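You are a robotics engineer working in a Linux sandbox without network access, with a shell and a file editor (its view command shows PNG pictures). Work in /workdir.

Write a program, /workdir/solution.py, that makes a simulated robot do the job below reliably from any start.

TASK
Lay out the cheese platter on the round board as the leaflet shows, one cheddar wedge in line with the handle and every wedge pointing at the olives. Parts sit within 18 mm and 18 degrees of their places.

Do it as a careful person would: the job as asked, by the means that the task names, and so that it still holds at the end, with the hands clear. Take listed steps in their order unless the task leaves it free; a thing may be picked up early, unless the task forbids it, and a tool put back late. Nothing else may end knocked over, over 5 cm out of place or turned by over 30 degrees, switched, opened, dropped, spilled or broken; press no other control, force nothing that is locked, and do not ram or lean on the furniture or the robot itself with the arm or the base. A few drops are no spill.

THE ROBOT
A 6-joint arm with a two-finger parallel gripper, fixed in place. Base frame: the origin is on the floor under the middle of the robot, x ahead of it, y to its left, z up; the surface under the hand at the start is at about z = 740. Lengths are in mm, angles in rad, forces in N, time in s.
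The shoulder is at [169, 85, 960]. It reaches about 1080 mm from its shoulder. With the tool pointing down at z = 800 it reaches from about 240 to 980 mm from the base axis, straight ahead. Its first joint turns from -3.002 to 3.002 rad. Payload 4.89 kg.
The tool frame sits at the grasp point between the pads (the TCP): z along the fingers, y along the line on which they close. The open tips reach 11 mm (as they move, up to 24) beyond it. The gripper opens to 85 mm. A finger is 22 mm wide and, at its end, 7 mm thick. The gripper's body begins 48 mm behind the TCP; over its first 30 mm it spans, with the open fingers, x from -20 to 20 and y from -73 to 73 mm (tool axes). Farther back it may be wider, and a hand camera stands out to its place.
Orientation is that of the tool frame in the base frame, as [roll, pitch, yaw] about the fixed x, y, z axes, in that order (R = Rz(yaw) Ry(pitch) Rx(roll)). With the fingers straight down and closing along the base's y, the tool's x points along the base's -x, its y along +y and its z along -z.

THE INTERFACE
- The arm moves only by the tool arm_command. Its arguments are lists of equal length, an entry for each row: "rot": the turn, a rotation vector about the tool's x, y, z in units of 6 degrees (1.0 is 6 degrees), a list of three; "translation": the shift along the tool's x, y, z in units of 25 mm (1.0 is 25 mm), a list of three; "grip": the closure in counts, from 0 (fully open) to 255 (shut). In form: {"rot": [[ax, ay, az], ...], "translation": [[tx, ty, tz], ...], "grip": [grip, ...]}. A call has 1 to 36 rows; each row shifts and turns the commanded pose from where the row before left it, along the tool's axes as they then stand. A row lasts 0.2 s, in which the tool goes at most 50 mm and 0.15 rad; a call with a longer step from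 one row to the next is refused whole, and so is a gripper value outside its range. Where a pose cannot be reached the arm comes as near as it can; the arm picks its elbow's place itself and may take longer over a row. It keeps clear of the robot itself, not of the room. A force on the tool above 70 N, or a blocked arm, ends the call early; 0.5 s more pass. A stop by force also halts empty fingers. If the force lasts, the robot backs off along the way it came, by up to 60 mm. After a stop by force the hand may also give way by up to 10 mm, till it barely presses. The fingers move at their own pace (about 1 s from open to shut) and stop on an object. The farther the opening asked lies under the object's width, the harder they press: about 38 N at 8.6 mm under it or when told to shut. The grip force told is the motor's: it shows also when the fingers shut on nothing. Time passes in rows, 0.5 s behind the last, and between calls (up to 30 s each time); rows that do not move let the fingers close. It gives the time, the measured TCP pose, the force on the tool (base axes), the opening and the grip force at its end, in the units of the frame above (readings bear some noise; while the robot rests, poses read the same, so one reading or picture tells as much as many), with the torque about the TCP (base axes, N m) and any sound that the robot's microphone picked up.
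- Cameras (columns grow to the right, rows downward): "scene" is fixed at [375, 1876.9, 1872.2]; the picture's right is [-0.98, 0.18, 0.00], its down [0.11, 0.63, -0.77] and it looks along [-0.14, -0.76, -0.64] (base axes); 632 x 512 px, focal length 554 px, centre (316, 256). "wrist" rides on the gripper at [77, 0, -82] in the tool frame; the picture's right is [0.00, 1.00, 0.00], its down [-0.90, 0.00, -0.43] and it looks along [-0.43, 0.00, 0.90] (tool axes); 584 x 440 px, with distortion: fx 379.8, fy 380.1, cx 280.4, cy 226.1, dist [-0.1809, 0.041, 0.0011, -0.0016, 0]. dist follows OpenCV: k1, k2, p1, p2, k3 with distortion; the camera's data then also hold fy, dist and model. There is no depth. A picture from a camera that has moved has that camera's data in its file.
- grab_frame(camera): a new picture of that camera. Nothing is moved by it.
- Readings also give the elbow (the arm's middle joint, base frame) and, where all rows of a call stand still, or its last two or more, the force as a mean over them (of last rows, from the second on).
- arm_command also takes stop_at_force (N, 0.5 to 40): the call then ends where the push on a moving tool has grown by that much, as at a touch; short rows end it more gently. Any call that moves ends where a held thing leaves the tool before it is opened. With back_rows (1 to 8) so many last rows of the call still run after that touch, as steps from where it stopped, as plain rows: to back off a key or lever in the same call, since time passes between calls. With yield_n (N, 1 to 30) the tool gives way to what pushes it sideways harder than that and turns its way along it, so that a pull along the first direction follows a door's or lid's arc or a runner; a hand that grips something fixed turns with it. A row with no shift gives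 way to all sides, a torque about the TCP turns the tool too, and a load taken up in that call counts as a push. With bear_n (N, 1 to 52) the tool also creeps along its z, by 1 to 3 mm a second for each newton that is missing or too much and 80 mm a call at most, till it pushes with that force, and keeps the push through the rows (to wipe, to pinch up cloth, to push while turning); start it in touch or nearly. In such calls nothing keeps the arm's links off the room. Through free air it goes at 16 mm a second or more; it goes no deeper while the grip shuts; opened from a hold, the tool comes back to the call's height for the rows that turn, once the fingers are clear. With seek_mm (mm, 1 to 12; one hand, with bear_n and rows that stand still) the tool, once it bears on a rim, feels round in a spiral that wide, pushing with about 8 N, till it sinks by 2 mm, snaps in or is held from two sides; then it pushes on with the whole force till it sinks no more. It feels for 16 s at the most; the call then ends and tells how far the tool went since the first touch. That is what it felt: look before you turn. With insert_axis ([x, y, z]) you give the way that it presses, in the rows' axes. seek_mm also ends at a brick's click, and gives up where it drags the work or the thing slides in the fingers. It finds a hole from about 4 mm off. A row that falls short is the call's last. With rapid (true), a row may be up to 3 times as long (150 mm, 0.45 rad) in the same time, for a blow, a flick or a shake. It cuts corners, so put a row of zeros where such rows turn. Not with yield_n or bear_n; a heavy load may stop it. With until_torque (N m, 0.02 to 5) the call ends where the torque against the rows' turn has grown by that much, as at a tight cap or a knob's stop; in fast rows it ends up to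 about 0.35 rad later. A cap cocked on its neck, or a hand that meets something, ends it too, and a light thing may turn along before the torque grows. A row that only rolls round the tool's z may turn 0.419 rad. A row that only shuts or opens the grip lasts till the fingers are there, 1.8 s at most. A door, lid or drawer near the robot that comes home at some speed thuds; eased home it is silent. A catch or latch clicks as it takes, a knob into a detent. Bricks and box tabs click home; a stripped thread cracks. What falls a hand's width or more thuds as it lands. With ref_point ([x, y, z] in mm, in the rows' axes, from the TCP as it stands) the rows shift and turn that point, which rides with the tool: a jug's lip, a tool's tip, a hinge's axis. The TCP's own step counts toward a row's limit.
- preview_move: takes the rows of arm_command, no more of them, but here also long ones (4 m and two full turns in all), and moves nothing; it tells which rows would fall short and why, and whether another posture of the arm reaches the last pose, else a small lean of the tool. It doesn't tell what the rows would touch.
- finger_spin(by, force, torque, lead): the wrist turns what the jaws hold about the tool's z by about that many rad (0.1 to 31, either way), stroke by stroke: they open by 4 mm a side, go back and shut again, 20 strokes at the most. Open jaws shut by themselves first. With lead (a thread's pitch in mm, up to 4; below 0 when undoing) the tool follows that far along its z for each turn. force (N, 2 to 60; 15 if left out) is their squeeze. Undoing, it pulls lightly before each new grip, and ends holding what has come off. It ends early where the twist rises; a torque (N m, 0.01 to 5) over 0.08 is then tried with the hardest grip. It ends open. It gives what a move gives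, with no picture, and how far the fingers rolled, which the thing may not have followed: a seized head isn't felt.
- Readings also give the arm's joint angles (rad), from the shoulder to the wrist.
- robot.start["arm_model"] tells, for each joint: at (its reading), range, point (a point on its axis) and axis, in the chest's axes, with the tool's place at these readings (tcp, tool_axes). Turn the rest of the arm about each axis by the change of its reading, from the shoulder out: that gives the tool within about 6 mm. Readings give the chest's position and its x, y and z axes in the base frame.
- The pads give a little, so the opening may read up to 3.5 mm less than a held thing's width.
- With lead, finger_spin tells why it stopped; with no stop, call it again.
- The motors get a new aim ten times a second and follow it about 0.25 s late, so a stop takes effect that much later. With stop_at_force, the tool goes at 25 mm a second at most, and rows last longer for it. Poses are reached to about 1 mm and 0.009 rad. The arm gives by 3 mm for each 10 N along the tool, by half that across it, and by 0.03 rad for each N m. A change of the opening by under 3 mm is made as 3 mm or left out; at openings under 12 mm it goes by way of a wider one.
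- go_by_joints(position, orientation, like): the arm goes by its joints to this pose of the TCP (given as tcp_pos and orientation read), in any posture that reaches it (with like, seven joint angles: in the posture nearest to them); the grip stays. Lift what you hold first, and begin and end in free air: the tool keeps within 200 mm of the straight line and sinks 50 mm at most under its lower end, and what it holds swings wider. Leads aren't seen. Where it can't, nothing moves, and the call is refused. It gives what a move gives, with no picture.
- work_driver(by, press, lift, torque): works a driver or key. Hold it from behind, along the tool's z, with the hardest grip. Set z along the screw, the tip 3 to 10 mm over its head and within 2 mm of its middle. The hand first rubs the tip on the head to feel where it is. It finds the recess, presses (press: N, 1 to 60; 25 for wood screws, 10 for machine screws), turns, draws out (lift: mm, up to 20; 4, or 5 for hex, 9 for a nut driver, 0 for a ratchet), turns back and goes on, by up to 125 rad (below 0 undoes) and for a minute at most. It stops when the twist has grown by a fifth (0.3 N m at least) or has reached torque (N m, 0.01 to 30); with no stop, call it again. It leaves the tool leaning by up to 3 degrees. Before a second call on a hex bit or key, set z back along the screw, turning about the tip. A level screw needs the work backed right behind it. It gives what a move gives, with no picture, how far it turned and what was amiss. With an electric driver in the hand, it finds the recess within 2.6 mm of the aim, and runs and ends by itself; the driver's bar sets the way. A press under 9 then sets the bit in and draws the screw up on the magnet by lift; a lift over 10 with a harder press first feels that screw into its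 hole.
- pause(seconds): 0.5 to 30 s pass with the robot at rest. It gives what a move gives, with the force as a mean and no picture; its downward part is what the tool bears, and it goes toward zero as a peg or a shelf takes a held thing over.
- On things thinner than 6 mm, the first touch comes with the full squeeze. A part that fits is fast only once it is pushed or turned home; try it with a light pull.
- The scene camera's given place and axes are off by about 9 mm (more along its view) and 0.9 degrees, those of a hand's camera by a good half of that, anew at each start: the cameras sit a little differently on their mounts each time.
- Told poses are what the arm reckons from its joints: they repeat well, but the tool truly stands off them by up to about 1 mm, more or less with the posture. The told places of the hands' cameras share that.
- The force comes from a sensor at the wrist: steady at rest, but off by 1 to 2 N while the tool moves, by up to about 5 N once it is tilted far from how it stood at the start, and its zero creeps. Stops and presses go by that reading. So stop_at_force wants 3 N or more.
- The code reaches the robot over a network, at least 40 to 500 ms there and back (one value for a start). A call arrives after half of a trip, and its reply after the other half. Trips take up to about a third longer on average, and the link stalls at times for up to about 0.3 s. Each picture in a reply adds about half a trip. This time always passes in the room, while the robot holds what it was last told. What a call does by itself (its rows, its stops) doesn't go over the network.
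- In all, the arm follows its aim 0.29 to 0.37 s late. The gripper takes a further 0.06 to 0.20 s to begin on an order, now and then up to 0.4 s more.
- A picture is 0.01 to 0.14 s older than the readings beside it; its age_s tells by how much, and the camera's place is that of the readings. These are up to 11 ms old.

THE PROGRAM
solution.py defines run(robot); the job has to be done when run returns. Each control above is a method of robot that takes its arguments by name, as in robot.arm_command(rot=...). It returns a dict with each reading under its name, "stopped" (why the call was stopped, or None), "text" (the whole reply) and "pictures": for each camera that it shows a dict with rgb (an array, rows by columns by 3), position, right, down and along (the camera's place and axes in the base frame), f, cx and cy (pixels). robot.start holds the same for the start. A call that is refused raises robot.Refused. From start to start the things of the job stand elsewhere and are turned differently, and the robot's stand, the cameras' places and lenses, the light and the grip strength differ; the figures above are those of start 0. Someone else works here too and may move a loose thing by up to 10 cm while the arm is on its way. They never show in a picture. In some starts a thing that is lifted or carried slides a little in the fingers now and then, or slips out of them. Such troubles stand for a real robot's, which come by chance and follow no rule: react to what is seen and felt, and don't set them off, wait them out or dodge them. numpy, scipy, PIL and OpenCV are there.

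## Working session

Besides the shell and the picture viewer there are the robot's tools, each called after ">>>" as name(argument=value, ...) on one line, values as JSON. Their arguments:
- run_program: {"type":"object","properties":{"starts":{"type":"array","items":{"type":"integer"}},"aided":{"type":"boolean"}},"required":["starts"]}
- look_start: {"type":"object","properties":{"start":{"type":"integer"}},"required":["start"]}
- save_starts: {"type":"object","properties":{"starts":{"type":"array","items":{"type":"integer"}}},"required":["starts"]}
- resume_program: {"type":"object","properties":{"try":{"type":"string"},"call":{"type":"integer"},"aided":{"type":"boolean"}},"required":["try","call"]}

Start 0 reads:
clock: 0.0
tcp_pos: [400.0, -217.7, 1062.4]
orientation: [3.142, 0.0, 3.141]
force: [0.0, 0.0, 0.0]
moment: [0.0, 0.0, 0.0]
gripper_width: 85.1
grip_force: 0.0
joint angles: [-0.908, -0.25, 0.0, 1.993, 1.744, 1.571, -0.908]
elbow: [0.9, 86.9, 1371.9]
chest position: [0.2, -0.1, 959.8]
chest axes: [[1.0, 0.0, 0.0], [0.0, 1.0, 0.0], [0.0, 0.0, 1.0]]
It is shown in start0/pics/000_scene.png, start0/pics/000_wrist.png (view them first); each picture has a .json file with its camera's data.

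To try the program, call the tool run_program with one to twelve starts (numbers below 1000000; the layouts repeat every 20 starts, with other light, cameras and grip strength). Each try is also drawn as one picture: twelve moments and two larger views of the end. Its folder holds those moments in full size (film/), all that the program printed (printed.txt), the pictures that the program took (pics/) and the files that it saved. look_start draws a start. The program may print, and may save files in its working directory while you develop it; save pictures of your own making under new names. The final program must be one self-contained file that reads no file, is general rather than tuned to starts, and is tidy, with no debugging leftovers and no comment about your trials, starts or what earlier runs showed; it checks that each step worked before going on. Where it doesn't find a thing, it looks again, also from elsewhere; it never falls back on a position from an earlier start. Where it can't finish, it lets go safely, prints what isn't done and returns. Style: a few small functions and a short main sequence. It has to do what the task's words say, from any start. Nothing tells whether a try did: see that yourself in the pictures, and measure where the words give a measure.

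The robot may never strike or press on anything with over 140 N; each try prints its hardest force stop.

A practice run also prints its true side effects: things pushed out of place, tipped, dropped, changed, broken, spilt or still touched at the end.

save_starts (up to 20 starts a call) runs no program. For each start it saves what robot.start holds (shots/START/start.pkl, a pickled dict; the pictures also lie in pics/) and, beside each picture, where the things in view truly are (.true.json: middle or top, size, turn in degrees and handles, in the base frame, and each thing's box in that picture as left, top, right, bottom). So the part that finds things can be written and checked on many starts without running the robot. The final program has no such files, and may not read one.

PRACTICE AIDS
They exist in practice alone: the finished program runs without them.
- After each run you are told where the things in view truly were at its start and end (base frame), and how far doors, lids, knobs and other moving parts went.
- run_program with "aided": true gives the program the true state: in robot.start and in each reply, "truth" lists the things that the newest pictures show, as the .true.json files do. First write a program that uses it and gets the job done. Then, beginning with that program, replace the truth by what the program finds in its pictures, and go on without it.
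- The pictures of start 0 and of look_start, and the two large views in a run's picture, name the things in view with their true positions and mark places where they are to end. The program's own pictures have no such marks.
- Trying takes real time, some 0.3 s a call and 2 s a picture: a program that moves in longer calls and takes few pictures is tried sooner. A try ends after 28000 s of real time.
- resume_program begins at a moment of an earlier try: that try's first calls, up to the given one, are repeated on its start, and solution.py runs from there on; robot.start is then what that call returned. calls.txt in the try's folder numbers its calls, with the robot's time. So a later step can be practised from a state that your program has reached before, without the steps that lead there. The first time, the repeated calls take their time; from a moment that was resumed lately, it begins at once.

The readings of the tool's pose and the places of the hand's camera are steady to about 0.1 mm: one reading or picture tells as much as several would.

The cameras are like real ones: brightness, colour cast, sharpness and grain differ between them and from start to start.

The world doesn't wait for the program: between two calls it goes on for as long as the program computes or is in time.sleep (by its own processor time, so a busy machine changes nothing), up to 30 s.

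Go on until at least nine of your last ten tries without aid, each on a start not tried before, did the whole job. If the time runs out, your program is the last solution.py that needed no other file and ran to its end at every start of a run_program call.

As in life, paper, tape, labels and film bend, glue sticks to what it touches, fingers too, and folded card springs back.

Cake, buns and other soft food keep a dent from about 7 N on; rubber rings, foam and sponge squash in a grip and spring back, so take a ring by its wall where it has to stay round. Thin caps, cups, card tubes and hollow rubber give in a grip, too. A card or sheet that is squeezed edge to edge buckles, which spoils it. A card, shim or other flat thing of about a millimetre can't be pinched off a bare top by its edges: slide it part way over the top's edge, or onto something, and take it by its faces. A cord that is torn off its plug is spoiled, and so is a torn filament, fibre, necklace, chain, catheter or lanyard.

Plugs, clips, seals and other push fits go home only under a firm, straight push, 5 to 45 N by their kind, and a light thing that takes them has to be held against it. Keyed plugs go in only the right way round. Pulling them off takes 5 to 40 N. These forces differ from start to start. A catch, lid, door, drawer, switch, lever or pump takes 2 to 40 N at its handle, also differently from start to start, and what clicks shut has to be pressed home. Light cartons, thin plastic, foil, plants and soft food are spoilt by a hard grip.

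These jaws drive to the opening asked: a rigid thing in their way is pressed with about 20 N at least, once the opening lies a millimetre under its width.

```bash
cd /workdir; ls -laR . | head -50; cat start0/pics/*.json; nproc; free -g; python3 -c "import cv2,scipy,numpy;print(cv2.__version__,scipy.__version__,numpy.__version__)"
```

```text
.:
total 16
drwxr-xr-x  4 agent agent 4096 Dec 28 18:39 .
drwxr-xr-x 22 root  root  4096 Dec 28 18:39 ..
drwxr-xr-x  2 agent agent 4096 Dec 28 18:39 pics
drwxr-xr-x  3 agent agent 4096 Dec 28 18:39 start0

./pics:
total 8
drwxr-xr-x 2 agent agent 4096 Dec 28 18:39 .
drwxr-xr-x 4 agent agent 4096 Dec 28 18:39 ..

./start0:
total 12
drwxr-xr-x 3 agent agent 4096 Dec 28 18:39 .
drwxr-xr-x 4 agent agent 4096 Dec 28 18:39 ..
drwxr-xr-x 2 agent agent 4096 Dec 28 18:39 pics

./start0/pics:
total 876
drwxr-xr-x 2 agent agent   4096 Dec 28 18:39 .
drwxr-xr-x 3 agent agent   4096 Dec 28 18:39 ..
-rw-r--r-- 1 agent agent    197 Jan  1  1970 000_scene.json
-rw-r--r-- 1 agent agent 520070 Jan  1  1970 000_scene.png
-rw-r--r-- 1 agent agent    272 Jan  1  1970 000_wrist.json
-rw-r--r-- 1 agent agent 357382 Jan  1  1970 000_wrist.png
{"position": [375.0, 1876.9, 1872.2], "right": [-0.9844, 0.1757, 0.0], "down": [0.1116, 0.6254, -0.7723], "along": [-0.1357, -0.7603, -0.6353], "f": 554.0, "cx": 316.0, "cy": 256.0, "age_s": 0.012}{"position": [323.1, -218.9, 1143.4], "right": [0.0009, 1.0, 0.0019], "down": [0.9026, -0.0017, 0.4303], "along": [0.4303, 0.0013, -0.9026], "f": 379.8, "cx": 280.4, "cy": 226.1, "fy": 380.1, "dist": [-0.1809, 0.041, 0.0011, -0.0016, 0], "model": "radial", "age_s": 0.035}2
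               total        used        free      shared  buff/cache   available
Mem:               3           0           3           0           0           3
Swap:              0           0           0
4.12.0 1.16.1 2.3.5
```

View /workdir/start0/pics/000_scene.png

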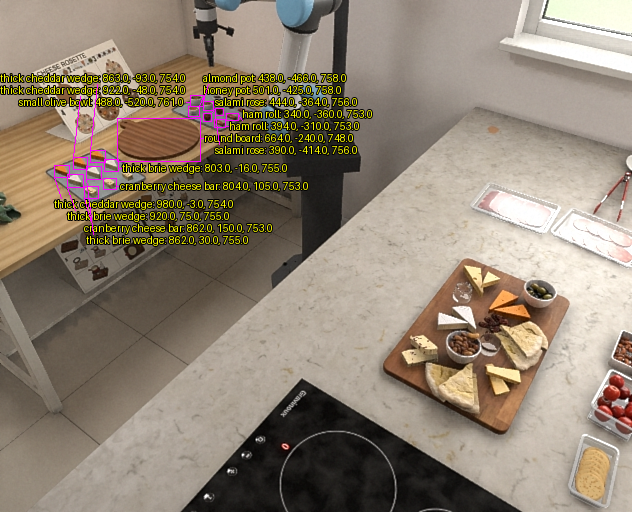

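View /workdir/start0/pics/000_wrist.png

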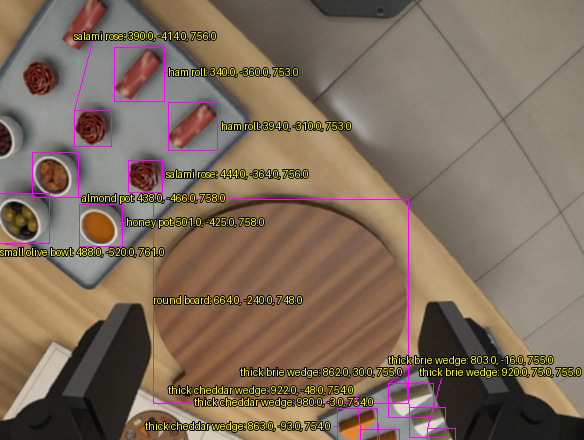

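>>> save_starts(starts=[0,1,2,3,4,5,6,7,8,9,10,11,12,13,14,15,16,17,18,19])

```text
shots/0: start.pkl, pics/000_scene.true.json, pics/000_wrist.true.json
shots/1: start.pkl, pics/000_scene.true.json, pics/000_wrist.true.json
shots/2: start.pkl, pics/000_scene.true.json, pics/000_wrist.true.json
shots/3: start.pkl, pics/000_scene.true.json, pics/000_wrist.true.json
shots/4: start.pkl, pics/000_scene.true.json, pics/000_wrist.true.json
shots/5: start.pkl, pics/000_scene.true.json, pics/000_wrist.true.json
shots/6: start.pkl, pics/000_scene.true.json, pics/000_wrist.true.json
shots/7: start.pkl, pics/000_scene.true.json, pics/000_wrist.true.json
shots/8: start.pkl, pics/000_scene.true.json, pics/000_wrist.true.json
shots/9: start.pkl, pics/000_scene.true.json, pics/000_wrist.true.json
shots/10: start.pkl, pics/000_scene.true.json, pics/000_wrist.true.json
shots/11: start.pkl, pics/000_scene.true.json, pics/000_wrist.true.json
shots/12: start.pkl, pics/000_scene.true.json, pics/000_wrist.true.json
shots/13: start.pkl, pics/000_scene.true.json, pics/000_wrist.true.json
shots/14: start.pkl, pics/000_scene.true.json, pics/000_wrist.true.json
shots/15: start.pkl, pics/000_scene.true.json, pics/000_wrist.true.json
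shots/16: start.pkl, pics/000_scene.true.json, pics/000_wrist.true.json
shots/17: start.pkl, pics/000_scene.true.json, pics/000_wrist.true.json
shots/18: start.pkl, pics/000_scene.true.json, pics/000_wrist.true.json
shots/19: start.pkl, pics/000_scene.true.json, pics/000_wrist.true.json
```

>>> look_start(start=1)

```text
clock: 0.0
tcp_pos: [630.9, -139.4, 1080.6]
orientation: [3.141, 0.0, 3.142]
force: [0.0, 0.0, 0.0]
moment: [0.0, 0.0, 0.0]
gripper_width: 85.2
grip_force: 0.0
joint angles: [-0.469, 0.199, 0.0, 1.51, 1.709, 1.571, -0.469]
elbow: [137.9, -32.2, 1377.2]
chest position: [0.0, -0.1, 960.0]
chest axes: [[1.0, -0.0002, 0.0], [0.0002, 1.0, 0.0], [0.0, 0.0, 1.0]]
pictures: runs/002_start1/pics/000_scene.png, runs/002_start1/pics/000_wrist.png
```

```bash
cd /workdir; ls -R shots/0 runs; python3 -m json.tool shots/0/pics/000_scene.true.json | tr -d ' \n' | sed 's/},{/\n/g'; echo; python3 -m json.tool shots/0/pics/000_wrist.true.json | tr -d ' \n' | sed 's/},{/\n/g'; python3 -c "
import pickle
s=pickle.load(open('shots/0/start.pkl','rb'))
for k,v in s.items():
    if k!='pictures': print(k,v)
for k,v in s['pictures'].items():
    print(k,{a:b for a,b in v.items() if a!='rgb'})
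"
```

```text
runs:
002_start1

runs/002_start1:
pics

runs/002_start1/pics:
000_scene.json
000_scene.png
000_wrist.json
000_wrist.png

shots/0:
pics
start.pkl

shots/0/pics:
000_scene.json
000_scene.png
000_scene.true.json
000_wrist.json
000_wrist.png
000_wrist.true.json
{"time_s":0.0,"things":[{"name":"roundboard","centre":[664.0,-240.0,748.0],"size":[330.0,387.0,16.0],"yaw":-135.0,"tilt":0,"foot_top_z":[740.0,756.0],"box":[117,118,200,161]
"name":"smallolivebowl","centre":[488.0,-520.0,761.0],"size":[55.0,55.0,34.0],"yaw":-137.0,"tilt":0,"foot_top_z":[744.0,778.0],"box":[190,95,203,106]
"name":"thickcheddarwedge","centre":[980.0,-3.0,754.0],"size":[62.0,36.0,20.0],"yaw":-52.0,"tilt":0,"foot_top_z":[744.0,764.0],"box":[54,165,69,177]
"name":"thickbriewedge","centre":[920.0,75.0,755.0],"size":[60.0,38.0,22.0],"yaw":-49.0,"tilt":0,"foot_top_z":[744.0,766.0],"box":[67,174,83,187]
"name":"cranberrycheesebar","centre":[862.0,150.0,753.0],"size":[22.0,42.0,19.0],"yaw":-137.0,"tilt":0,"foot_top_z":[744.0,763.0],"box":[84,186,98,198]
"name":"hamroll","centre":[394.0,-310.0,753.0],"size":[22.0,52.0,17.0],"yaw":-140.0,"tilt":0,"foot_top_z":[744.0,761.0],"box":[214,119,225,127]
"name":"honeypot","centre":[501.0,-425.0,758.0],"size":[46.0,46.0,28.0],"yaw":-137.0,"tilt":0,"foot_top_z":[744.0,772.0],"box":[188,106,199,116]
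"name":"salamirose","centre":[444.0,-364.0,756.0],"size":[34.0,34.0,24.0],"yaw":-137.0,"tilt":0,"foot_top_z":[744.0,768.0],"box":[203,113,211,121]
"name":"thickcheddarwedge","centre":[922.0,-48.0,754.0],"size":[62.0,36.0,20.0],"yaw":-48.0,"tilt":0,"foot_top_z":[744.0,764.0],"box":[73,157,87,169]
"name":"thickbriewedge","centre":[862.0,30.0,755.0],"size":[60.0,38.0,22.0],"yaw":-52.0,"tilt":0,"foot_top_z":[744.0,766.0],"box":[86,166,101,179]
"name":"cranberrycheesebar","centre":[804.0,105.0,753.0],"size":[22.0,42.0,19.0],"yaw":-141.0,"tilt":0,"foot_top_z":[744.0,763.0],"box":[103,178,116,189]
"name":"hamroll","centre":[340.0,-360.0,753.0],"size":[22.0,52.0,17.0],"yaw":-137.0,"tilt":0,"foot_top_z":[744.0,761.0],"box":[226,113,238,120]
"name":"almondpot","centre":[438.0,-466.0,758.0],"size":[46.0,46.0,28.0],"yaw":-137.0,"tilt":0,"foot_top_z":[744.0,772.0],"box":[203,101,213,110]
"name":"salamirose","centre":[390.0,-414.0,756.0],"size":[34.0,34.0,24.0],"yaw":-87.0,"tilt":0,"foot_top_z":[744.0,768.0],"box":[215,108,223,115]
"name":"thickcheddarwedge","centre":[863.0,-93.0,754.0],"size":[62.0,36.0,20.0],"yaw":-44.0,"tilt":0,"foot_top_z":[744.0,764.0],"box":[90,150,105,162]
"name":"thickbriewedge","centre":[803.0,-16.0,755.0],"size":[60.0,38.0,22.0],"yaw":-55.0,"tilt":0,"foot_top_z":[744.0,766.0],"box":[104,159,118,171]}]}
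{"time_s":0.0,"things":[{"name":"roundboard","centre":[664.0,-240.0,748.0],"size":[330.0,387.0,16.0],"yaw":-135.0,"tilt":0,"foot_top_z":[740.0,756.0],"box":[153,199,408,403]
"name":"smallolivebowl","centre":[488.0,-520.0,761.0],"size":[55.0,55.0,34.0],"yaw":-137.0,"tilt":0,"foot_top_z":[744.0,778.0],"box":[-1,193,49,243]
"name":"thickcheddarwedge","centre":[980.0,-3.0,754.0],"size":[62.0,36.0,20.0],"yaw":-52.0,"tilt":0,"foot_top_z":[744.0,764.0],"box":[380,447,418,474]
"name":"thickbriewedge","centre":[920.0,75.0,755.0],"size":[60.0,38.0,22.0],"yaw":-49.0,"tilt":0,"foot_top_z":[744.0,766.0],"box":[427,428,455,454]
"name":"cranberrycheesebar","centre":[862.0,150.0,753.0],"size":[22.0,42.0,19.0],"yaw":-137.0,"tilt":0,"foot_top_z":[744.0,763.0]
"name":"hamroll","centre":[394.0,-310.0,753.0],"size":[22.0,52.0,17.0],"yaw":-140.0,"tilt":0,"foot_top_z":[744.0,761.0],"box":[168,102,217,150]
"name":"honeypot","centre":[501.0,-425.0,758.0],"size":[46.0,46.0,28.0],"yaw":-137.0,"tilt":0,"foot_top_z":[744.0,772.0],"box":[79,204,122,246]
"name":"salamirose","centre":[444.0,-364.0,756.0],"size":[34.0,34.0,24.0],"yaw":-137.0,"tilt":0,"foot_top_z":[744.0,768.0],"box":[128,160,162,192]
"name":"thickcheddarwedge","centre":[922.0,-48.0,754.0],"size":[62.0,36.0,20.0],"yaw":-48.0,"tilt":0,"foot_top_z":[744.0,764.0],"box":[360,429,399,459]
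"name":"thickbriewedge","centre":[862.0,30.0,755.0],"size":[60.0,38.0,22.0],"yaw":-52.0,"tilt":0,"foot_top_z":[744.0,766.0],"box":[409,407,445,437]
"name":"cranberrycheesebar","centre":[804.0,105.0,753.0],"size":[22.0,42.0,19.0],"yaw":-141.0,"tilt":0,"foot_top_z":[744.0,763.0]
"name":"hamroll","centre":[340.0,-360.0,753.0],"size":[22.0,52.0,17.0],"yaw":-137.0,"tilt":0,"foot_top_z":[744.0,761.0],"box":[114,47,164,101]
"name":"almondpot","centre":[438.0,-466.0,758.0],"size":[46.0,46.0,28.0],"yaw":-137.0,"tilt":0,"foot_top_z":[744.0,772.0],"box":[32,152,78,197]
"name":"salamirose","centre":[390.0,-414.0,756.0],"size":[34.0,34.0,24.0],"yaw":-87.0,"tilt":0,"foot_top_z":[744.0,768.0],"box":[74,110,111,146]
"name":"thickcheddarwedge","centre":[863.0,-93.0,754.0],"size":[62.0,36.0,20.0],"yaw":-44.0,"tilt":0,"foot_top_z":[744.0,764.0],"box":[337,408,377,441]
"name":"thickbriewedge","centre":[803.0,-16.0,755.0],"size":[60.0,38.0,22.0],"yaw":-55.0,"tilt":0,"foot_top_z":[744.0,766.0],"box":[388,383,433,417]}]}stopped None
text clock: 0.0
tcp_pos: [400.0, -217.7, 1062.4]
orientation: [3.142, 0.0, 3.141]
force: [0.0, 0.0, 0.0]
moment: [0.0, 0.0, 0.0]
gripper_width: 85.1
grip_force: 0.0
joint angles: [-0.908, -0.25, 0.0, 1.993, 1.744, 1.571, -0.908]
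elbow: [0.9, 86.9, 1371.9]
chest position: [0.2, -0.1, 959.8]
chest axes: [[1.0, 0.0, 0.0], [0.0, 1.0, 0.0], [0.0, 0.0, 1.0]]
clock 0.0
tcp_pos [400.0, -217.7, 1062.4]
orientation [3.142, 0.0, 3.141]
force [0.0, 0.0, 0.0]
moment [0.0, 0.0, 0.0]
gripper_width 85.1
grip_force 0.0
joint angles [-0.908, -0.25, 0.0, 1.993, 1.744, 1.571, -0.908]
elbow [0.9, 86.9, 1371.9]
chest position [0.2, -0.1, 959.8]
chest axes [[1.0, 0.0, 0.0], [0.0, 1.0, 0.0], [0.0, 0.0, 1.0]]
arm_model {'at': [-0.90775, -0.25045, 0.0, 1.99334, 1.74289, 1.5708, -0.90775], 'range': [[-2.96706, 2.96706], [-1.65806, 1.95477], [0.0, 0.0], [0.03491, 2.86234], [-1.15192, 4.76475], [-2.96706, 2.96706], [-3.05433, 3.05433]], 'point': [[60.0, 0.0, 0.0], [168.8, 84.9, 0.0], [168.8, 84.9, 0.0], [0.7, 87.3, 411.7], [238.4, -217.1, 344.6], [338.5, -138.9, 344.6], [400.0, -217.7, 244.6]], 'axis': [[0.0, 0.0, 1.0], [0.7881, 0.6155, 0.0], [0.0, 0.0, 0.0], [0.7881, 0.6155, 0.0], [-0.7881, -0.6155, 0.0], [-0.6155, 0.7881, 0.0002], [-0.0001, 0.0001, -1.0]], 'slides': [False, False, False, False, False, False, False], 'tcp': [400.0, -217.7, 102.5], 'tool_axes': [[-1.0, 0.0, 0.0001], [0.0, 1.0, 0.0001], [-0.0001, 0.0001, -1.0]]}
scene {'position': array([ 375. , 1876.9, 1872.2]), 'right': array([-0.9844,  0.1757,  0.    ]), 'down': array([ 0.1116,  0.6254, -0.7723]), 'along': array([-0.1357, -0.7603, -0.6353]), 'f': 554.0, 'cx': 316.0, 'cy': 256.0, 'age_s': 0.012}
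wrist {'position': array([ 323.1, -218.9, 1143.4]), 'right': array([9.0e-04, 1.0e+00, 1.9e-03]), 'down': array([ 0.9026, -0.0017,  0.4303]), 'along': array([ 0.4303,  0.0013, -0.9026]), 'f': 379.8, 'cx': 280.4, 'cy': 226.1, 'fy': 380.1, 'dist': array([-0.1809,  0.041 ,  0.0011, -0.0016,  0.    ]), 'model': 'radial', 'age_s': 0.035}
```

View /workdir/runs/002_start1/pics/000_scene.png

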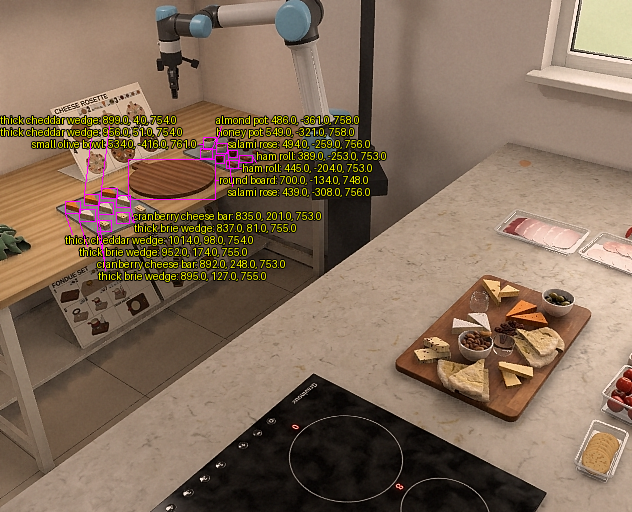

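View /workdir/runs/002_start1/pics/000_wrist.png

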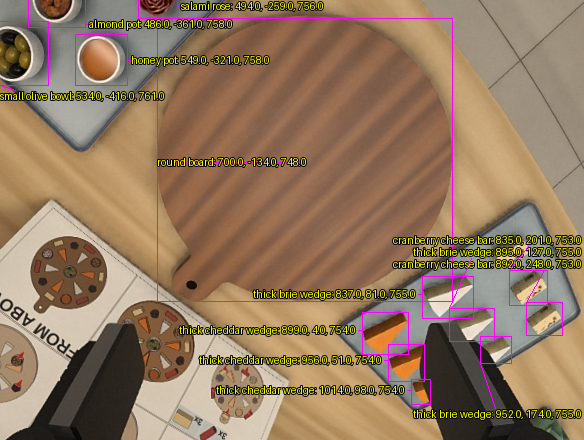

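```bash
cd /workdir; mkdir -p w; cat > w/mont.py <<'E'
import cv2,numpy as np,pickle
W=[];S=[]
for i in range(20):
    s=pickle.load(open(f'shots/{i}/start.pkl','rb'))
    w=s['pictures']['wrist']['rgb'][:,:,::-1].copy(); c=s['pictures']['scene']['rgb'][:,:,::-1].copy()
    cv2.putText(w,str(i),(5,30),0,1,(0,255,0),2);cv2.putText(c,str(i),(5,30),0,1,(0,255,0),2)
    W.append(cv2.resize(w,(400,300),interpolation=cv2.INTER_AREA));S.append(cv2.resize(c,(400,324),interpolation=cv2.INTER_AREA))
    print(i,s['tcp_pos'],s['orientation'],s['pictures']['scene']['position'],s['pictures']['scene']['f'],w.shape,s['pictures']['wrist']['f'],s['pictures']['wrist']['dist'])
for n,L in(('W',W),('S',S)):
    cv2.imwrite(f'w/{n}.png',np.vstack([np.hstack(L[r*5:r*5+5]) for r in range(4)]))
E
python3 w/mont.py; python3 - <<'E'
import json
for i in range(20):
    t=json.load(open(f'/workdir/shots/{i}/pics/000_scene.true.json'))['things']
    print(i,len(t),[(x['name'],x['centre'],x['yaw'],x['size']) for x in t if 'board' in x['name'] or 'olive' in x['name']], sorted(set(x['name'] for x in t)) if i<2 else len(set(x['name'] for x in t)))
E
```

```text
0 [400.0, -217.7, 1062.4] [3.142, 0.0, 3.141] [ 375.  1876.9 1872.2] 554.0 (440, 584, 3) 379.8 [-0.1809  0.041   0.0011 -0.0016  0.    ]
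1 [630.9, -139.4, 1080.6] [3.141, 0.0, 3.142] [ 433.6 2436.5 1894.6] 703.4 (440, 584, 3) 379.8 [-0.1809  0.041   0.0011 -0.0016  0.    ]
2 [556.3, 223.2, 1011.0] [3.14, 0.0, -3.141] [ 323.3 2128.  2258.8] 664.8 (440, 584, 3) 379.8 [-0.1809  0.041   0.0011 -0.0016  0.    ]
3 [439.1, -171.3, 1022.5] [3.141, 0.0, 3.142] [1151.4 1877.7 2290.9] 576.1 (440, 584, 3) 379.8 [-0.1809  0.041   0.0011 -0.0016  0.    ]
4 [490.8, 313.2, 982.9] [-3.141, -0.002, -3.142] [  99.7  -54.4 2268.1] 374.8 (440, 584, 3) 379.8 [-0.1809  0.041   0.0011 -0.0016  0.    ]
5 [604.0, 52.1, 999.6] [3.141, 0.0, 3.142] [ 532.  1308.9 1938.7] 366.8 (440, 584, 3) 379.8 [-0.1809  0.041   0.0011 -0.0016  0.    ]
6 [373.5, -520.5, 1013.2] [3.141, 0.001, -3.141] [ 735.5  981.4 2060.5] 329.0 (440, 584, 3) 379.8 [-0.1809  0.041   0.0011 -0.0016  0.    ]
7 [514.8, -19.5, 1002.3] [-3.142, 0.0, -3.14] [ 103.5  -91.  2237.2] 371.5 (440, 584, 3) 379.8 [-0.1809  0.041   0.0011 -0.0016  0.    ]
8 [550.1, 106.5, 1023.2] [3.141, 0.0, -3.141] [  48.6  538.1 2287.3] 360.1 (440, 584, 3) 379.8 [-0.1809  0.041   0.0011 -0.0016  0.    ]
9 [446.5, 278.9, 1011.2] [3.141, 0.0, -3.142] [ 536.5 2410.3 1900.1] 679.0 (440, 584, 3) 379.8 [-0.1809  0.041   0.0011 -0.0016  0.    ]
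10 [397.3, -325.4, 1011.4] [-3.141, 0.0, 3.142] [ 660.7 1378.7 1879.6] 351.1 (440, 584, 3) 379.8 [-0.1809  0.041   0.0011 -0.0016  0.    ]
11 [526.3, -237.4, 1085.9] [-3.14, 0.0, -3.14] [ 166.9 -131.6 2272.5] 376.7 (440, 584, 3) 379.8 [-0.1809  0.041   0.0011 -0.0016  0.    ]
12 [558.7, 45.5, 1057.9] [-3.142, 0.0, -3.141] [ 209.1  194.1 2309.8] 354.5 (440, 584, 3) 379.8 [-0.1809  0.041   0.0011 -0.0016  0.    ]
13 [563.4, -237.7, 1052.9] [-3.14, 0.002, 3.14] [ 758.2 2176.2 2093.3] 621.6 (440, 584, 3) 379.8 [-0.1809  0.041   0.0011 -0.0016  0.    ]
14 [557.0, 10.7, 980.0] [-3.141, 0.0, -3.141] [ -23.7 1649.2 1700.4] 310.3 (440, 584, 3) 379.8 [-0.1809  0.041   0.0011 -0.0016  0.    ]
15 [516.4, 217.8, 986.9] [3.142, 0.0, -3.141] [ -18.  -153.5 2215.7] 382.0 (440, 584, 3) 379.8 [-0.1809  0.041   0.0011 -0.0016  0.    ]
16 [554.1, -310.9, 1051.5] [-3.141, 0.0, -3.141] [ 943.1 2614.5 2164.5] 703.4 (440, 584, 3) 379.8 [-0.1809  0.041   0.0011 -0.0016  0.    ]
17 [548.5, -231.9, 1004.1] [-3.14, 0.0, -3.142] [ 908.7 2343.7 1672.6] 613.3 (440, 584, 3) 379.8 [-0.1809  0.041   0.0011 -0.0016  0.    ]
18 [533.1, -305.1, 982.0] [-3.14, 0.0, -3.141] [ 157.  2633.9 1421.6] 703.4 (440, 584, 3) 379.8 [-0.1809  0.041   0.0011 -0.0016  0.    ]
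19 [477.3, -62.6, 1052.2] [-3.14, 0.0, -3.14] [ 397.3 1774.8 2069.9] 520.4 (440, 584, 3) 379.8 [-0.1809  0.041   0.0011 -0.0016  0.    ]
0 16 [('round board', [664.0, -240.0, 748.0], -135.0, [330.0, 387.0, 16.0]), ('small olive bowl', [488.0, -520.0, 761.0], -137.0, [55.0, 55.0, 34.0])] ['almond pot', 'cranberry cheese bar', 'ham roll', 'honey pot', 'round board', 'salami rose', 'small olive bowl', 'thick brie wedge', 'thick cheddar wedge']
1 16 [('round board', [700.0, -134.0, 748.0], -135.0, [330.0, 387.0, 16.0]), ('small olive bowl', [534.0, -416.0, 761.0], -138.0, [55.0, 55.0, 34.0])] ['almond pot', 'cranberry cheese bar', 'ham roll', 'honey pot', 'round board', 'salami rose', 'small olive bowl', 'thick brie wedge', 'thick cheddar wedge']
2 16 [('round board', [700.0, -205.0, 748.0], -135.0, [330.0, 387.0, 16.0]), ('small olive bowl', [518.0, -484.0, 761.0], -134.0, [55.0, 55.0, 34.0])] 9
3 16 [('round board', [770.0, -205.0, 748.0], -135.0, [330.0, 387.0, 16.0]), ('small olive bowl', [585.0, -491.0, 761.0], -133.0, [55.0, 55.0, 34.0])] 9
4 16 [('round board', [629.0, -205.0, 748.0], -135.0, [330.0, 387.0, 16.0]), ('small olive bowl', [460.0, -481.0, 761.0], -134.0, [55.0, 55.0, 34.0])] 9
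5 16 [('round board', [664.0, -240.0, 748.0], -135.0, [330.0, 387.0, 16.0]), ('small olive bowl', [484.0, -521.0, 761.0], -136.0, [55.0, 55.0, 34.0])] 9
6 16 [('round board', [569.0, -193.0, 748.0], -135.0, [330.0, 387.0, 16.0]), ('small olive bowl', [362.0, -483.0, 761.0], -134.0, [55.0, 55.0, 34.0])] 9
7 16 [('round board', [664.0, -169.0, 748.0], -135.0, [330.0, 387.0, 16.0]), ('small olive bowl', [487.0, -462.0, 761.0], -135.0, [55.0, 55.0, 34.0])] 9
8 16 [('round board', [489.0, 250.0, 748.0], -90.0, [330.0, 387.0, 16.0]), ('small olive bowl', [562.0, -56.0, 761.0], -82.0, [55.0, 55.0, 34.0])] 9
9 16 [('round board', [629.0, -134.0, 748.0], -135.0, [330.0, 387.0, 16.0]), ('small olive bowl', [444.0, -400.0, 761.0], -130.0, [55.0, 55.0, 34.0])] 9
10 16 [('round board', [700.0, -205.0, 748.0], -135.0, [330.0, 387.0, 16.0]), ('small olive bowl', [520.0, -477.0, 761.0], -125.0, [55.0, 55.0, 34.0])] 9
11 16 [('round board', [629.0, -276.0, 748.0], -135.0, [330.0, 387.0, 16.0]), ('small olive bowl', [459.0, -575.0, 761.0], -131.0, [55.0, 55.0, 34.0])] 9
12 16 [('round board', [700.0, -134.0, 748.0], -135.0, [330.0, 387.0, 16.0]), ('small olive bowl', [507.0, -411.0, 761.0], -137.0, [55.0, 55.0, 34.0])] 9
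13 16 [('round board', [594.0, -169.0, 748.0], -135.0, [330.0, 387.0, 16.0]), ('small olive bowl', [398.0, -448.0, 761.0], -133.0, [55.0, 55.0, 34.0])] 9
14 16 [('round board', [489.0, 350.0, 748.0], -90.0, [330.0, 387.0, 16.0]), ('small olive bowl', [561.0, 8.0, 761.0], -95.0, [55.0, 55.0, 34.0])] 9
15 16 [('round board', [664.0, -169.0, 748.0], -135.0, [330.0, 387.0, 16.0]), ('small olive bowl', [464.0, -469.0, 761.0], -143.0, [55.0, 55.0, 34.0])] 9
16 16 [('round board', [594.0, -240.0, 748.0], -135.0, [330.0, 387.0, 16.0]), ('small olive bowl', [399.0, -532.0, 761.0], -142.0, [55.0, 55.0, 34.0])] 9
17 16 [('round board', [629.0, -205.0, 748.0], -135.0, [330.0, 387.0, 16.0]), ('small olive bowl', [460.0, -471.0, 761.0], -130.0, [55.0, 55.0, 34.0])] 9
18 16 [('round board', [700.0, -134.0, 748.0], -135.0, [330.0, 387.0, 16.0]), ('small olive bowl', [510.0, -429.0, 761.0], -140.0, [55.0, 55.0, 34.0])] 9
19 16 [('round board', [594.0, -169.0, 748.0], -135.0, [330.0, 387.0, 16.0]), ('small olive bowl', [415.0, -450.0, 761.0], -126.0, [55.0, 55.0, 34.0])] 9
```

View /workdir/w/W.png

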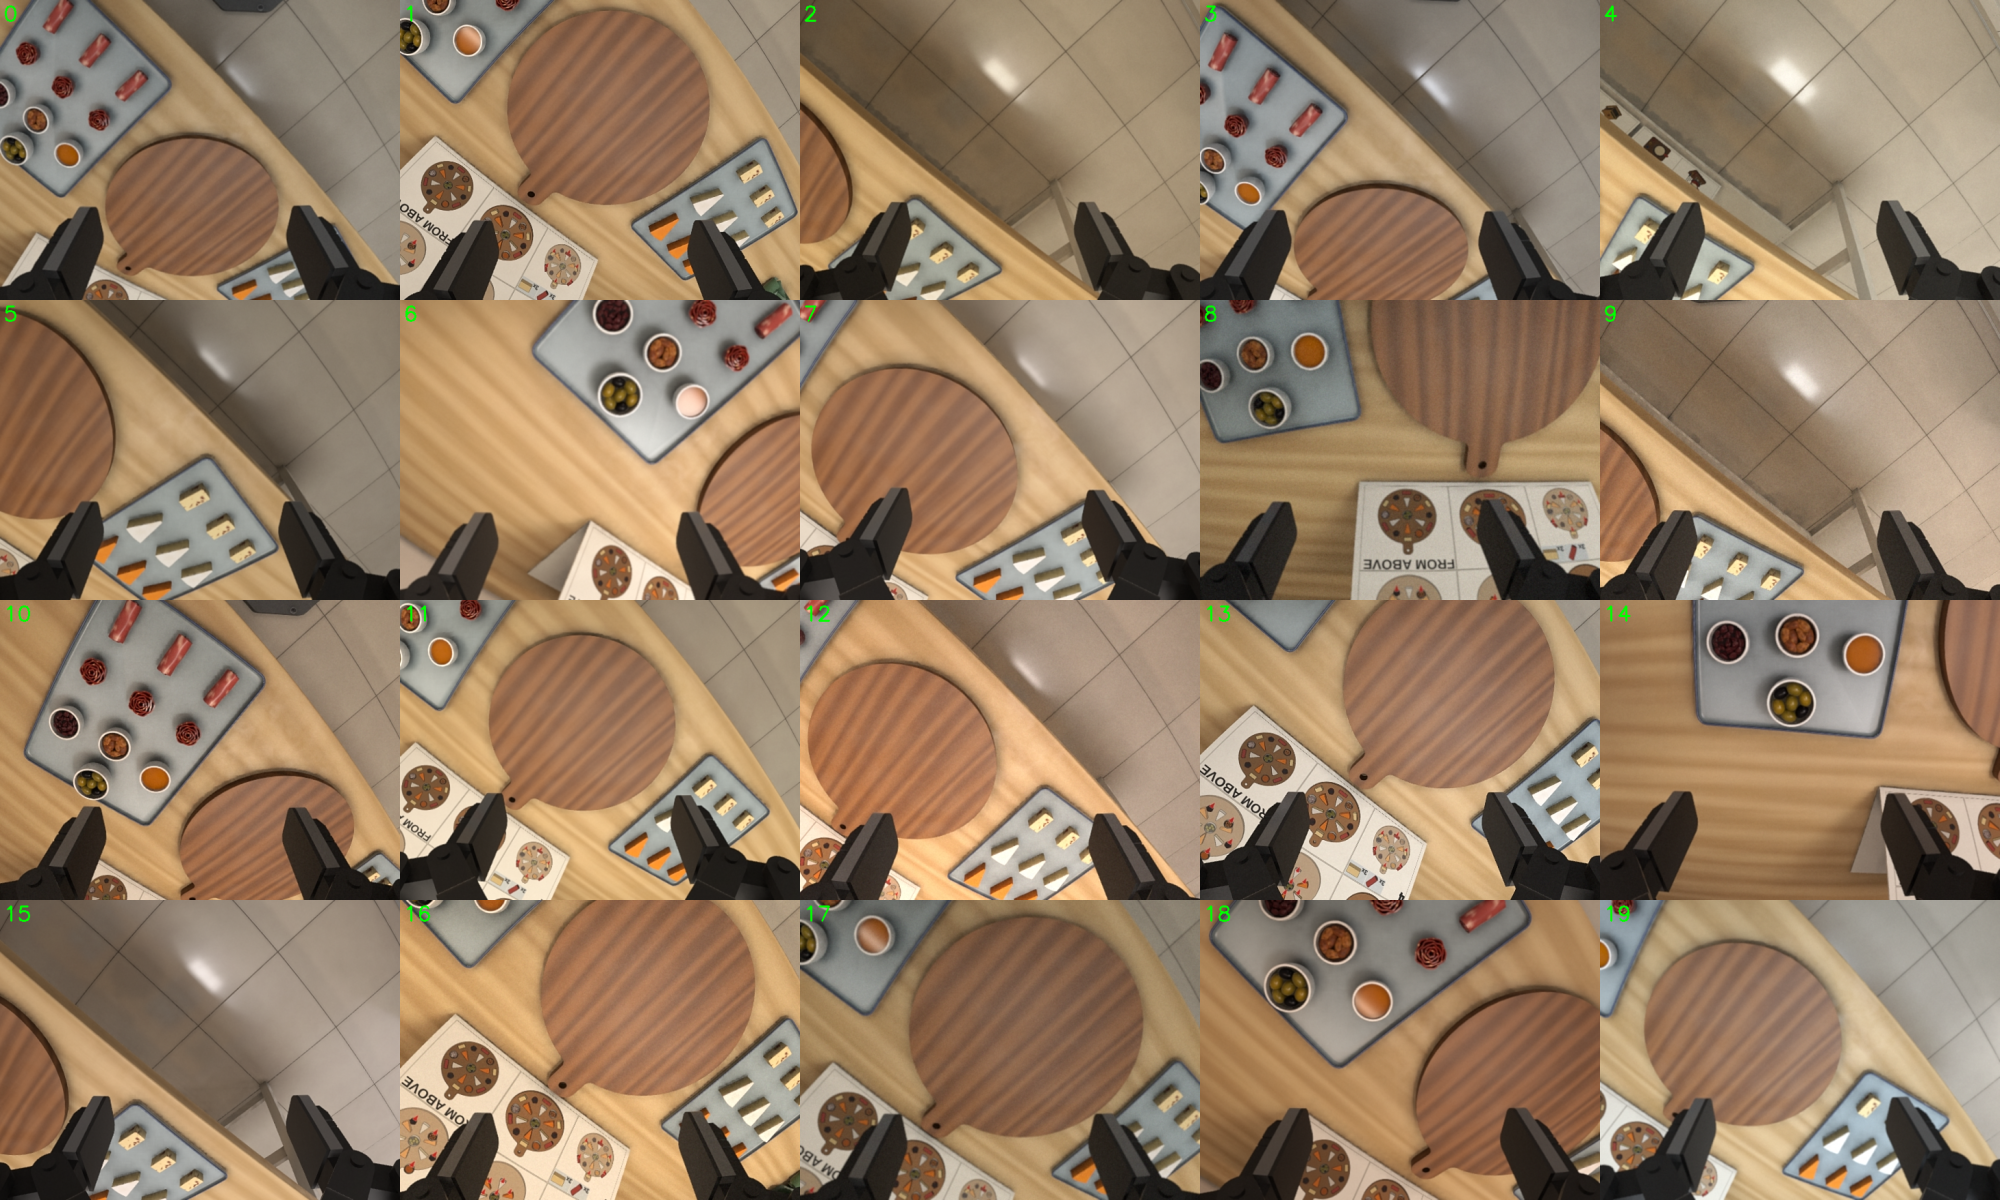

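View /workdir/w/S.png

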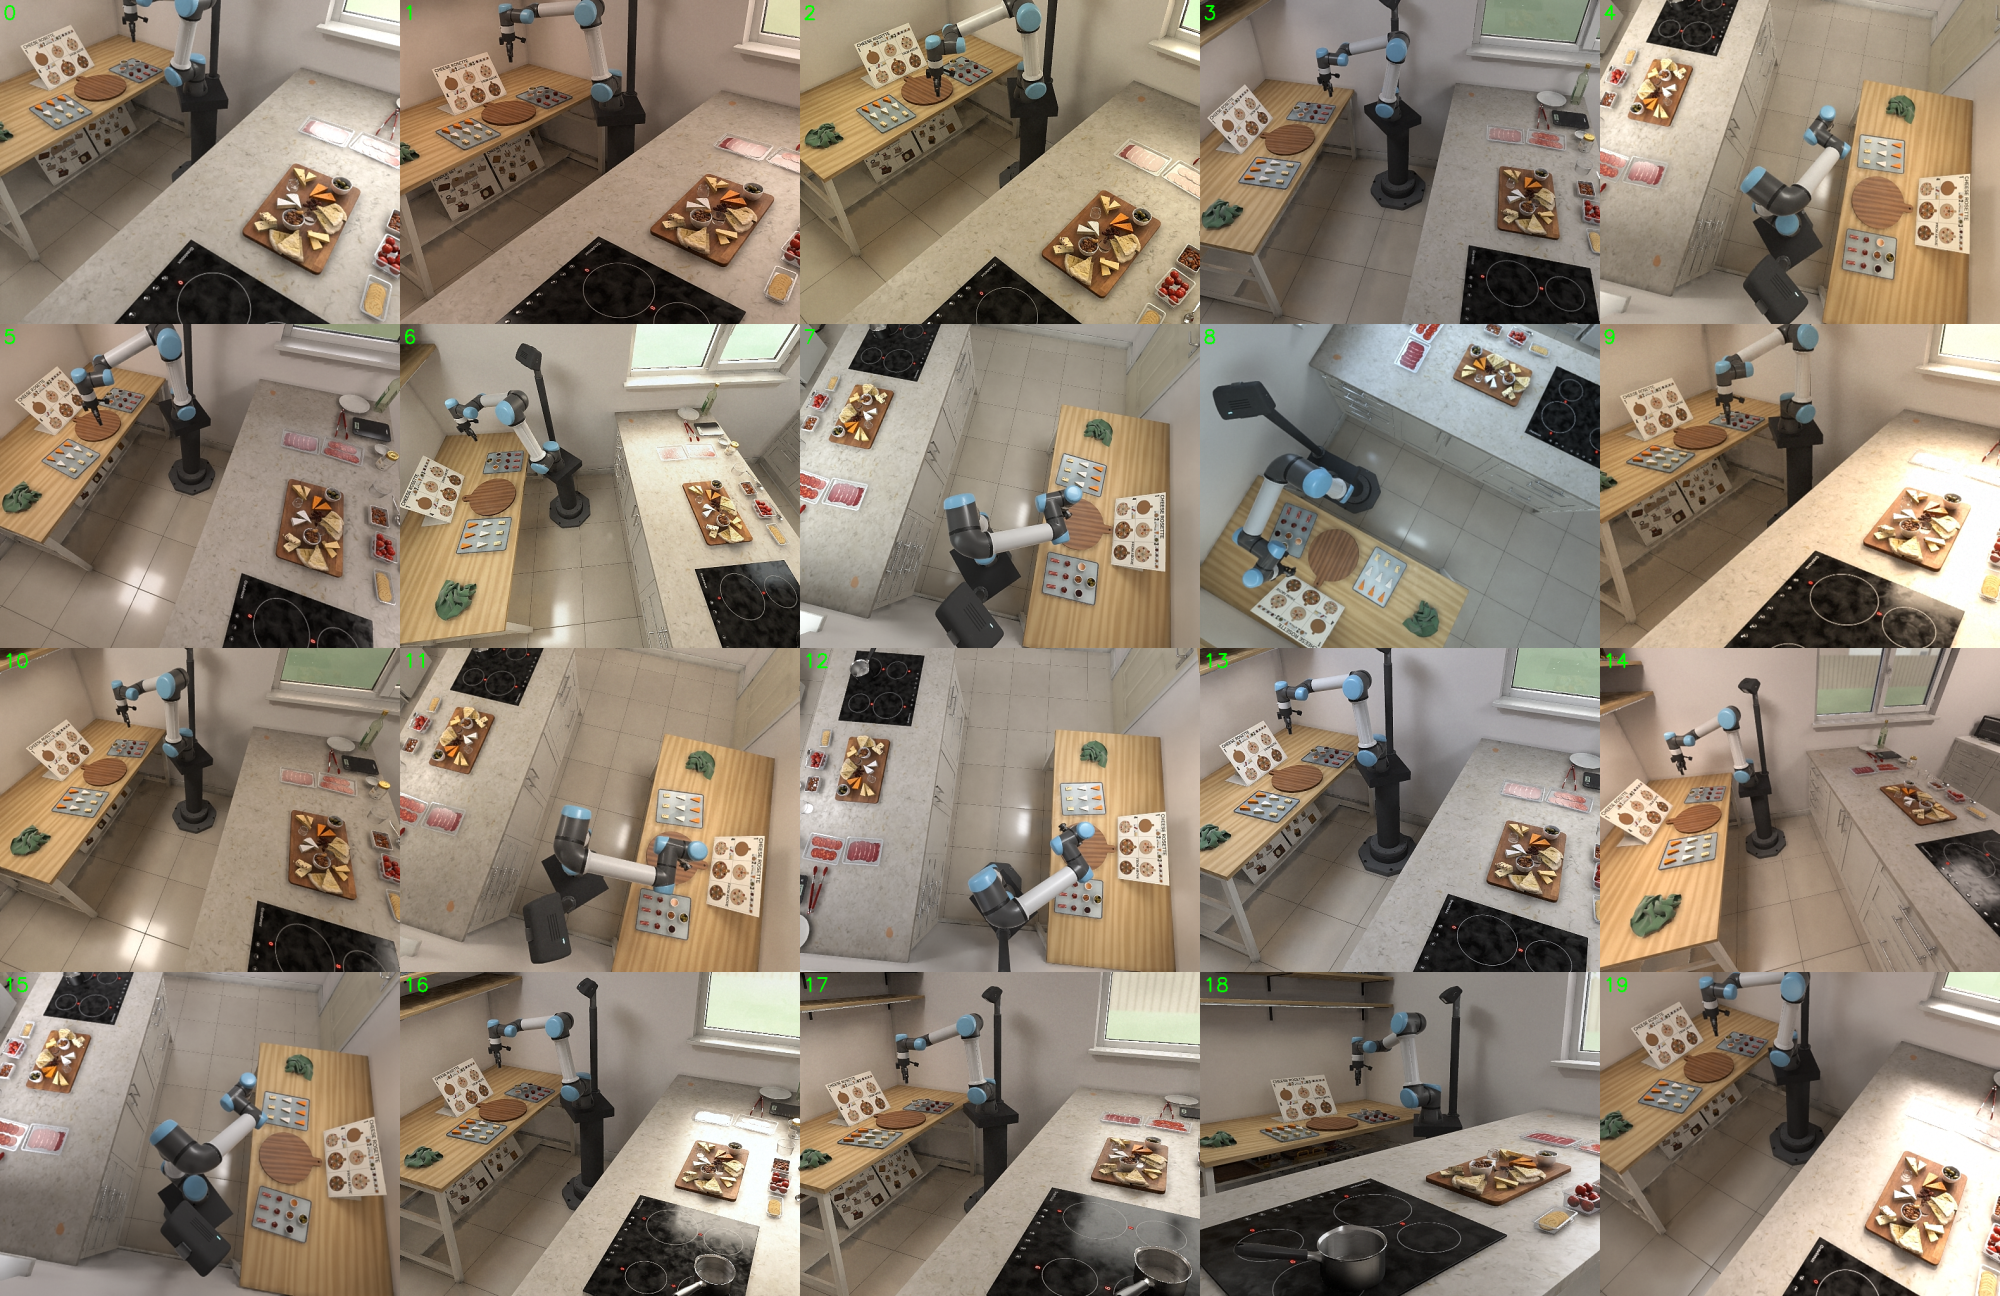

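```bash
cd /workdir; cat > w/lib0.py <<'E'
import numpy as np, pickle, json
from scipy.spatial.transform import Rotation as Rot
def pose(r): return np.array(r['tcp_pos'],float), Rot.from_euler('xyz',r['orientation']).as_matrix()
def down(yaw,tilt=0.0):
    # yaw: heading the camera looks along; tilt>0 leans fingers towards that heading
    return (Rot.from_euler('z',yaw)*Rot.from_euler('y',-tilt)*Rot.from_matrix(np.diag([-1.,1,-1]))).as_matrix()
class Arm:
    def __init__(s,robot):
        s.r=robot; s.last=robot.start; s.p,s.R=pose(robot.start); s.g=0
    def rows(s,p,R,step=45,ang=0.14):
        rv=Rot.from_matrix(s.R.T@R).as_rotvec()
        n=int(max(1,np.ceil(np.linalg.norm(p-s.p)/step),np.ceil(np.linalg.norm(rv)/ang)))
        rot=[];tr=[]
        for i in range(n):
            Ri=s.R@Rot.from_rotvec(rv*i/n).as_matrix()
            tr.append((Ri.T@(p-s.p)/n/25).tolist()); rot.append((rv/n/np.radians(6)).tolist())
        return rot,tr
    def go(s,p,R=None,g=None,step=45,**k):
        p=np.array(p,float); R=s.R if R is None else R
        if g is not None: s.g=g
        rot,tr=s.rows(p,R,step)
        for i in range(0,len(rot),36):
            s.last=s.r.arm_command(rot=rot[i:i+36],translation=tr[i:i+36],grip=[s.g]*len(rot[i:i+36]),**k)
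        s.p,s.R=pose(s.last)
        print('go',p.round(1),'->',s.p,'err',np.round(s.p-p,1),np.degrees(Rot.from_matrix(s.R@R.T).as_rotvec()).round(2),s.last['stopped'],'t',s.last['clock'],'F',s.last['force'],'w',s.last['gripper_width'],s.last['grip_force'],list(s.last['pictures']))
        return s.last
E
cat w/lib0.py > solution.py; cat >> solution.py <<'E'
def run(robot):
    a=Arm(robot)
    print(robot.start.keys())
    b=[t for t in robot.start['truth'] if 'board' in t['name']] if isinstance(robot.start['truth'],list) else None
    print(robot.start['truth'])
    h=np.radians(-45); d=np.array([np.cos(h),np.sin(h),0]); l=np.array([-d[1],d[0],0])
    c=np.array([664,-240,0])-28.5*d
    Z=np.array([0,0,1.])
    out=[]
    def shot():
        r=robot.grab_frame(camera='wrist'); out.append(r); 
    r=a.go(c+Z*1100,down(h)); print(r['text']); shot(); print(out[-1]['text'], out[-1].keys())
    a.go(c+Z*1000+d*130,down(h,0.4)); shot()
    a.go(c+Z*950+d*190,down(h,0.4)); shot()
    a.go(c+Z*950+d*190+l*100,down(h,0.4)); shot()
    a.go(c+Z*950+d*190-l*100,down(h,0.4)); shot()
    a.go(c+Z*1050+d*100,down(h)); shot()
    pickle.dump(out,open('out.pkl','wb'))
E
```

```text
(no output)
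```

>>> run_program(starts=[0], aided=true)

```text
start 0: the program ran to its end; ended at 13 s after 12 calls; force stops 0; side effects: none; picture: runs/003_start0/film.png
truly, at the start (base frame, mm): round board middle [664.0, -240.0, 748.0], turned -135.0 degrees; small olive bowl middle [488.0, -520.0, 761.0], turned -137.0 degrees; thick cheddar wedge middle [980.0, -3.0, 754.0], turned -52.0 degrees; thick brie wedge middle [920.0, 75.0, 755.0], turned -49.0 degrees; cranberry cheese bar middle [862.0, 150.0, 753.0], turned -137.0 degrees; ham roll middle [394.0, -310.0, 753.0], turned -140.0 degrees; honey pot middle [501.0, -425.0, 758.0], turned -137.0 degrees; salami rose middle [444.0, -364.0, 756.0], turned -137.0 degrees; thick cheddar wedge middle [922.0, -48.0, 754.0], turned -48.0 degrees; thick brie wedge middle [862.0, 30.0, 755.0], turned -52.0 degrees; cranberry cheese bar middle [804.0, 105.0, 753.0], turned -141.0 degrees; ham roll middle [340.0, -360.0, 753.0], turned -137.0 degrees; almond pot middle [438.0, -466.0, 758.0], turned -137.0 degrees; salami rose middle [390.0, -414.0, 756.0], turned -87.0 degrees; thick cheddar wedge middle [863.0, -93.0, 754.0], turned -44.0 degrees; thick brie wedge middle [803.0, -16.0, 755.0], turned -55.0 degrees
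truly, at the end (base frame, mm): round board middle [664.0, -240.0, 748.0], turned -135.0 degrees; small olive bowl middle [488.0, -520.0, 761.0], turned -137.0 degrees; thick cheddar wedge middle [980.0, -3.0, 754.0], turned -52.0 degrees; thick brie wedge middle [920.0, 75.0, 755.0], turned -49.0 degrees; cranberry cheese bar middle [862.0, 150.0, 753.0], turned -137.0 degrees; ham roll middle [394.0, -310.0, 753.0], turned -140.0 degrees; honey pot middle [501.0, -425.0, 758.0], turned -137.0 degrees; salami rose middle [444.0, -364.0, 756.0], turned -137.0 degrees; thick cheddar wedge middle [922.0, -48.0, 754.0], turned -48.0 degrees; thick brie wedge middle [862.0, 30.0, 755.0], turned -52.0 degrees; cranberry cheese bar middle [804.0, 105.0, 753.0], turned -141.0 degrees; ham roll middle [340.0, -360.0, 753.0], turned -137.0 degrees; almond pot middle [438.0, -466.0, 758.0], turned -137.0 degrees; salami rose middle [390.0, -414.0, 756.0], turned -87.0 degrees; thick cheddar wedge middle [863.0, -93.0, 754.0], turned -44.0 degrees; thick brie wedge middle [803.0, -16.0, 755.0], turned -55.0 degrees
z': [744.0, 768.0]}, {'name': 'thick cheddar wedge', 'centre': [922.0, -48.0, 754.0], 'size': [62.0, 36.0, 20.0], 'yaw': -48.0, 'tilt': 0, 'foot_top_z': [744.0, 764.0]}, {'name': 'thick brie wedge', 'centre': [862.0, 30.0, 755.0], 'size': [60.0, 38.0, 22.0], 'yaw': -52.0, 'tilt': 0, 'foot_top_z': [744.0, 766.0]}, {'name': 'cranberry cheese bar', 'centre': [804.0, 105.0, 753.0], 'size': [22.0, 42.0, 19.0], 'yaw': -141.0, 'tilt': 0, 'foot_top_z': [744.0, 763.0]}, {'name': 'ham roll', 'centre': [340.0, -360.0, 753.0], 'size': [22.0, 52.0, 17.0], 'yaw': -137.0, 'tilt': 0, 'foot_top_z': [744.0, 761.0]}, {'name': 'almond pot', 'centre': [438.0, -466.0, 758.0], 'size': [46.0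, 46.0, 28.0], 'yaw': -137.0, 'tilt': 0, 'foot_top_z': [744.0, 772.0]}, {'name': 'salami rose', 'centre': [390.0, -414.0, 756.0], 'size': [34.0, 34.0, 24.0], 'yaw': -87.0, 'tilt': 0, 'foot_top_z': [744.0, 768.0]}, {'name': 'thick cheddar wedge', 'centre': [863.0, -93.0, 754.0], 'size': [62.0, 36.0, 20.0], 'yaw': -44.0, 'tilt': 0, 'foot_top_z': [744.0, 764.0]}, {'name': 'thick brie wedge', 'centre': [803.0, -16.0, 755.0], 'size': [60.0, 38.0, 22.0], 'yaw': -55.0, 'tilt': 0, 'foot_top_z': [744.0, 766.0]}]
go [ 643.8 -219.8 1100. ] -> [ 643.8 -219.  1100.2] err [-0.   0.8  0.2] [-0.06  0.06 -0.07] None t 2.0 F [0.1, -0.1, -0.5] w 85.1 0.1 []
clock: 2.0
tcp_pos: [643.8, -219.0, 1100.2]
orientation: [-3.14, 0.0, 2.355]
force: [0.1, -0.1, -0.5]
moment: [0.01, 0.02, -0.01]
gripper_width: 85.1
grip_force: 0.1
joint angles: [-0.576, 0.281, 0.0, 1.356, 1.637, 1.573, 0.211]
elbow: [162.9, -58.2, 1368.0]
joints allow a turn about the tool's z of: [2.793, -3.142]
chest position: [0.3, -0.1, 959.8]
chest axes: [[1.0, 0.0, 0.0], [0.0, 1.0, 0.0], [0.0, 0.0, 1.0]]
taken dict_keys(['stopped', 'text', 'taken', 'truth', 'pictures'])
go [ 735.8 -311.8 1000. ] -> [ 735.7 -312.   999.7] err [-0.1 -0.2 -0.3] [ 0.14  0.02 -0.09] None t 4.1 F [-0.5, -0.6, -0.4] w 85.1 0.0 []
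go [ 778.2 -354.2  950. ] -> [ 778.1 -354.5  950.5] err [-0.1 -0.3  0.5] [ 0.02 -0.02 -0.12] None t 5.5 F [-0.3, -0.3, 0.4] w 85.1 0.0 []
go [ 848.9 -283.5  950. ] -> [ 849.4 -283.6  950.2] err [ 0.5 -0.1  0.2] [ 0.1  -0.02  0.43] None t 8.2 F [-0.6, -0.4, 0.4] w 85.1 0.2 []
go [ 707.5 -424.9  950. ] -> [ 706.7 -424.6  950.6] err [-0.8  0.3  0.6] [-0.06 -0.18 -0.03] None t 11.2 F [0.1, -0.6, 0.0] w 85.1 0.0 []
go [ 714.6 -290.6 1050. ] -> [ 714.7 -289.3 1049.4] err [ 0.1  1.3 -0.6] [-0.39 -0.02 -0.01] None t 13.1 F [-0.2, -0.5, -0.1] w 85.1 0.0 []
```

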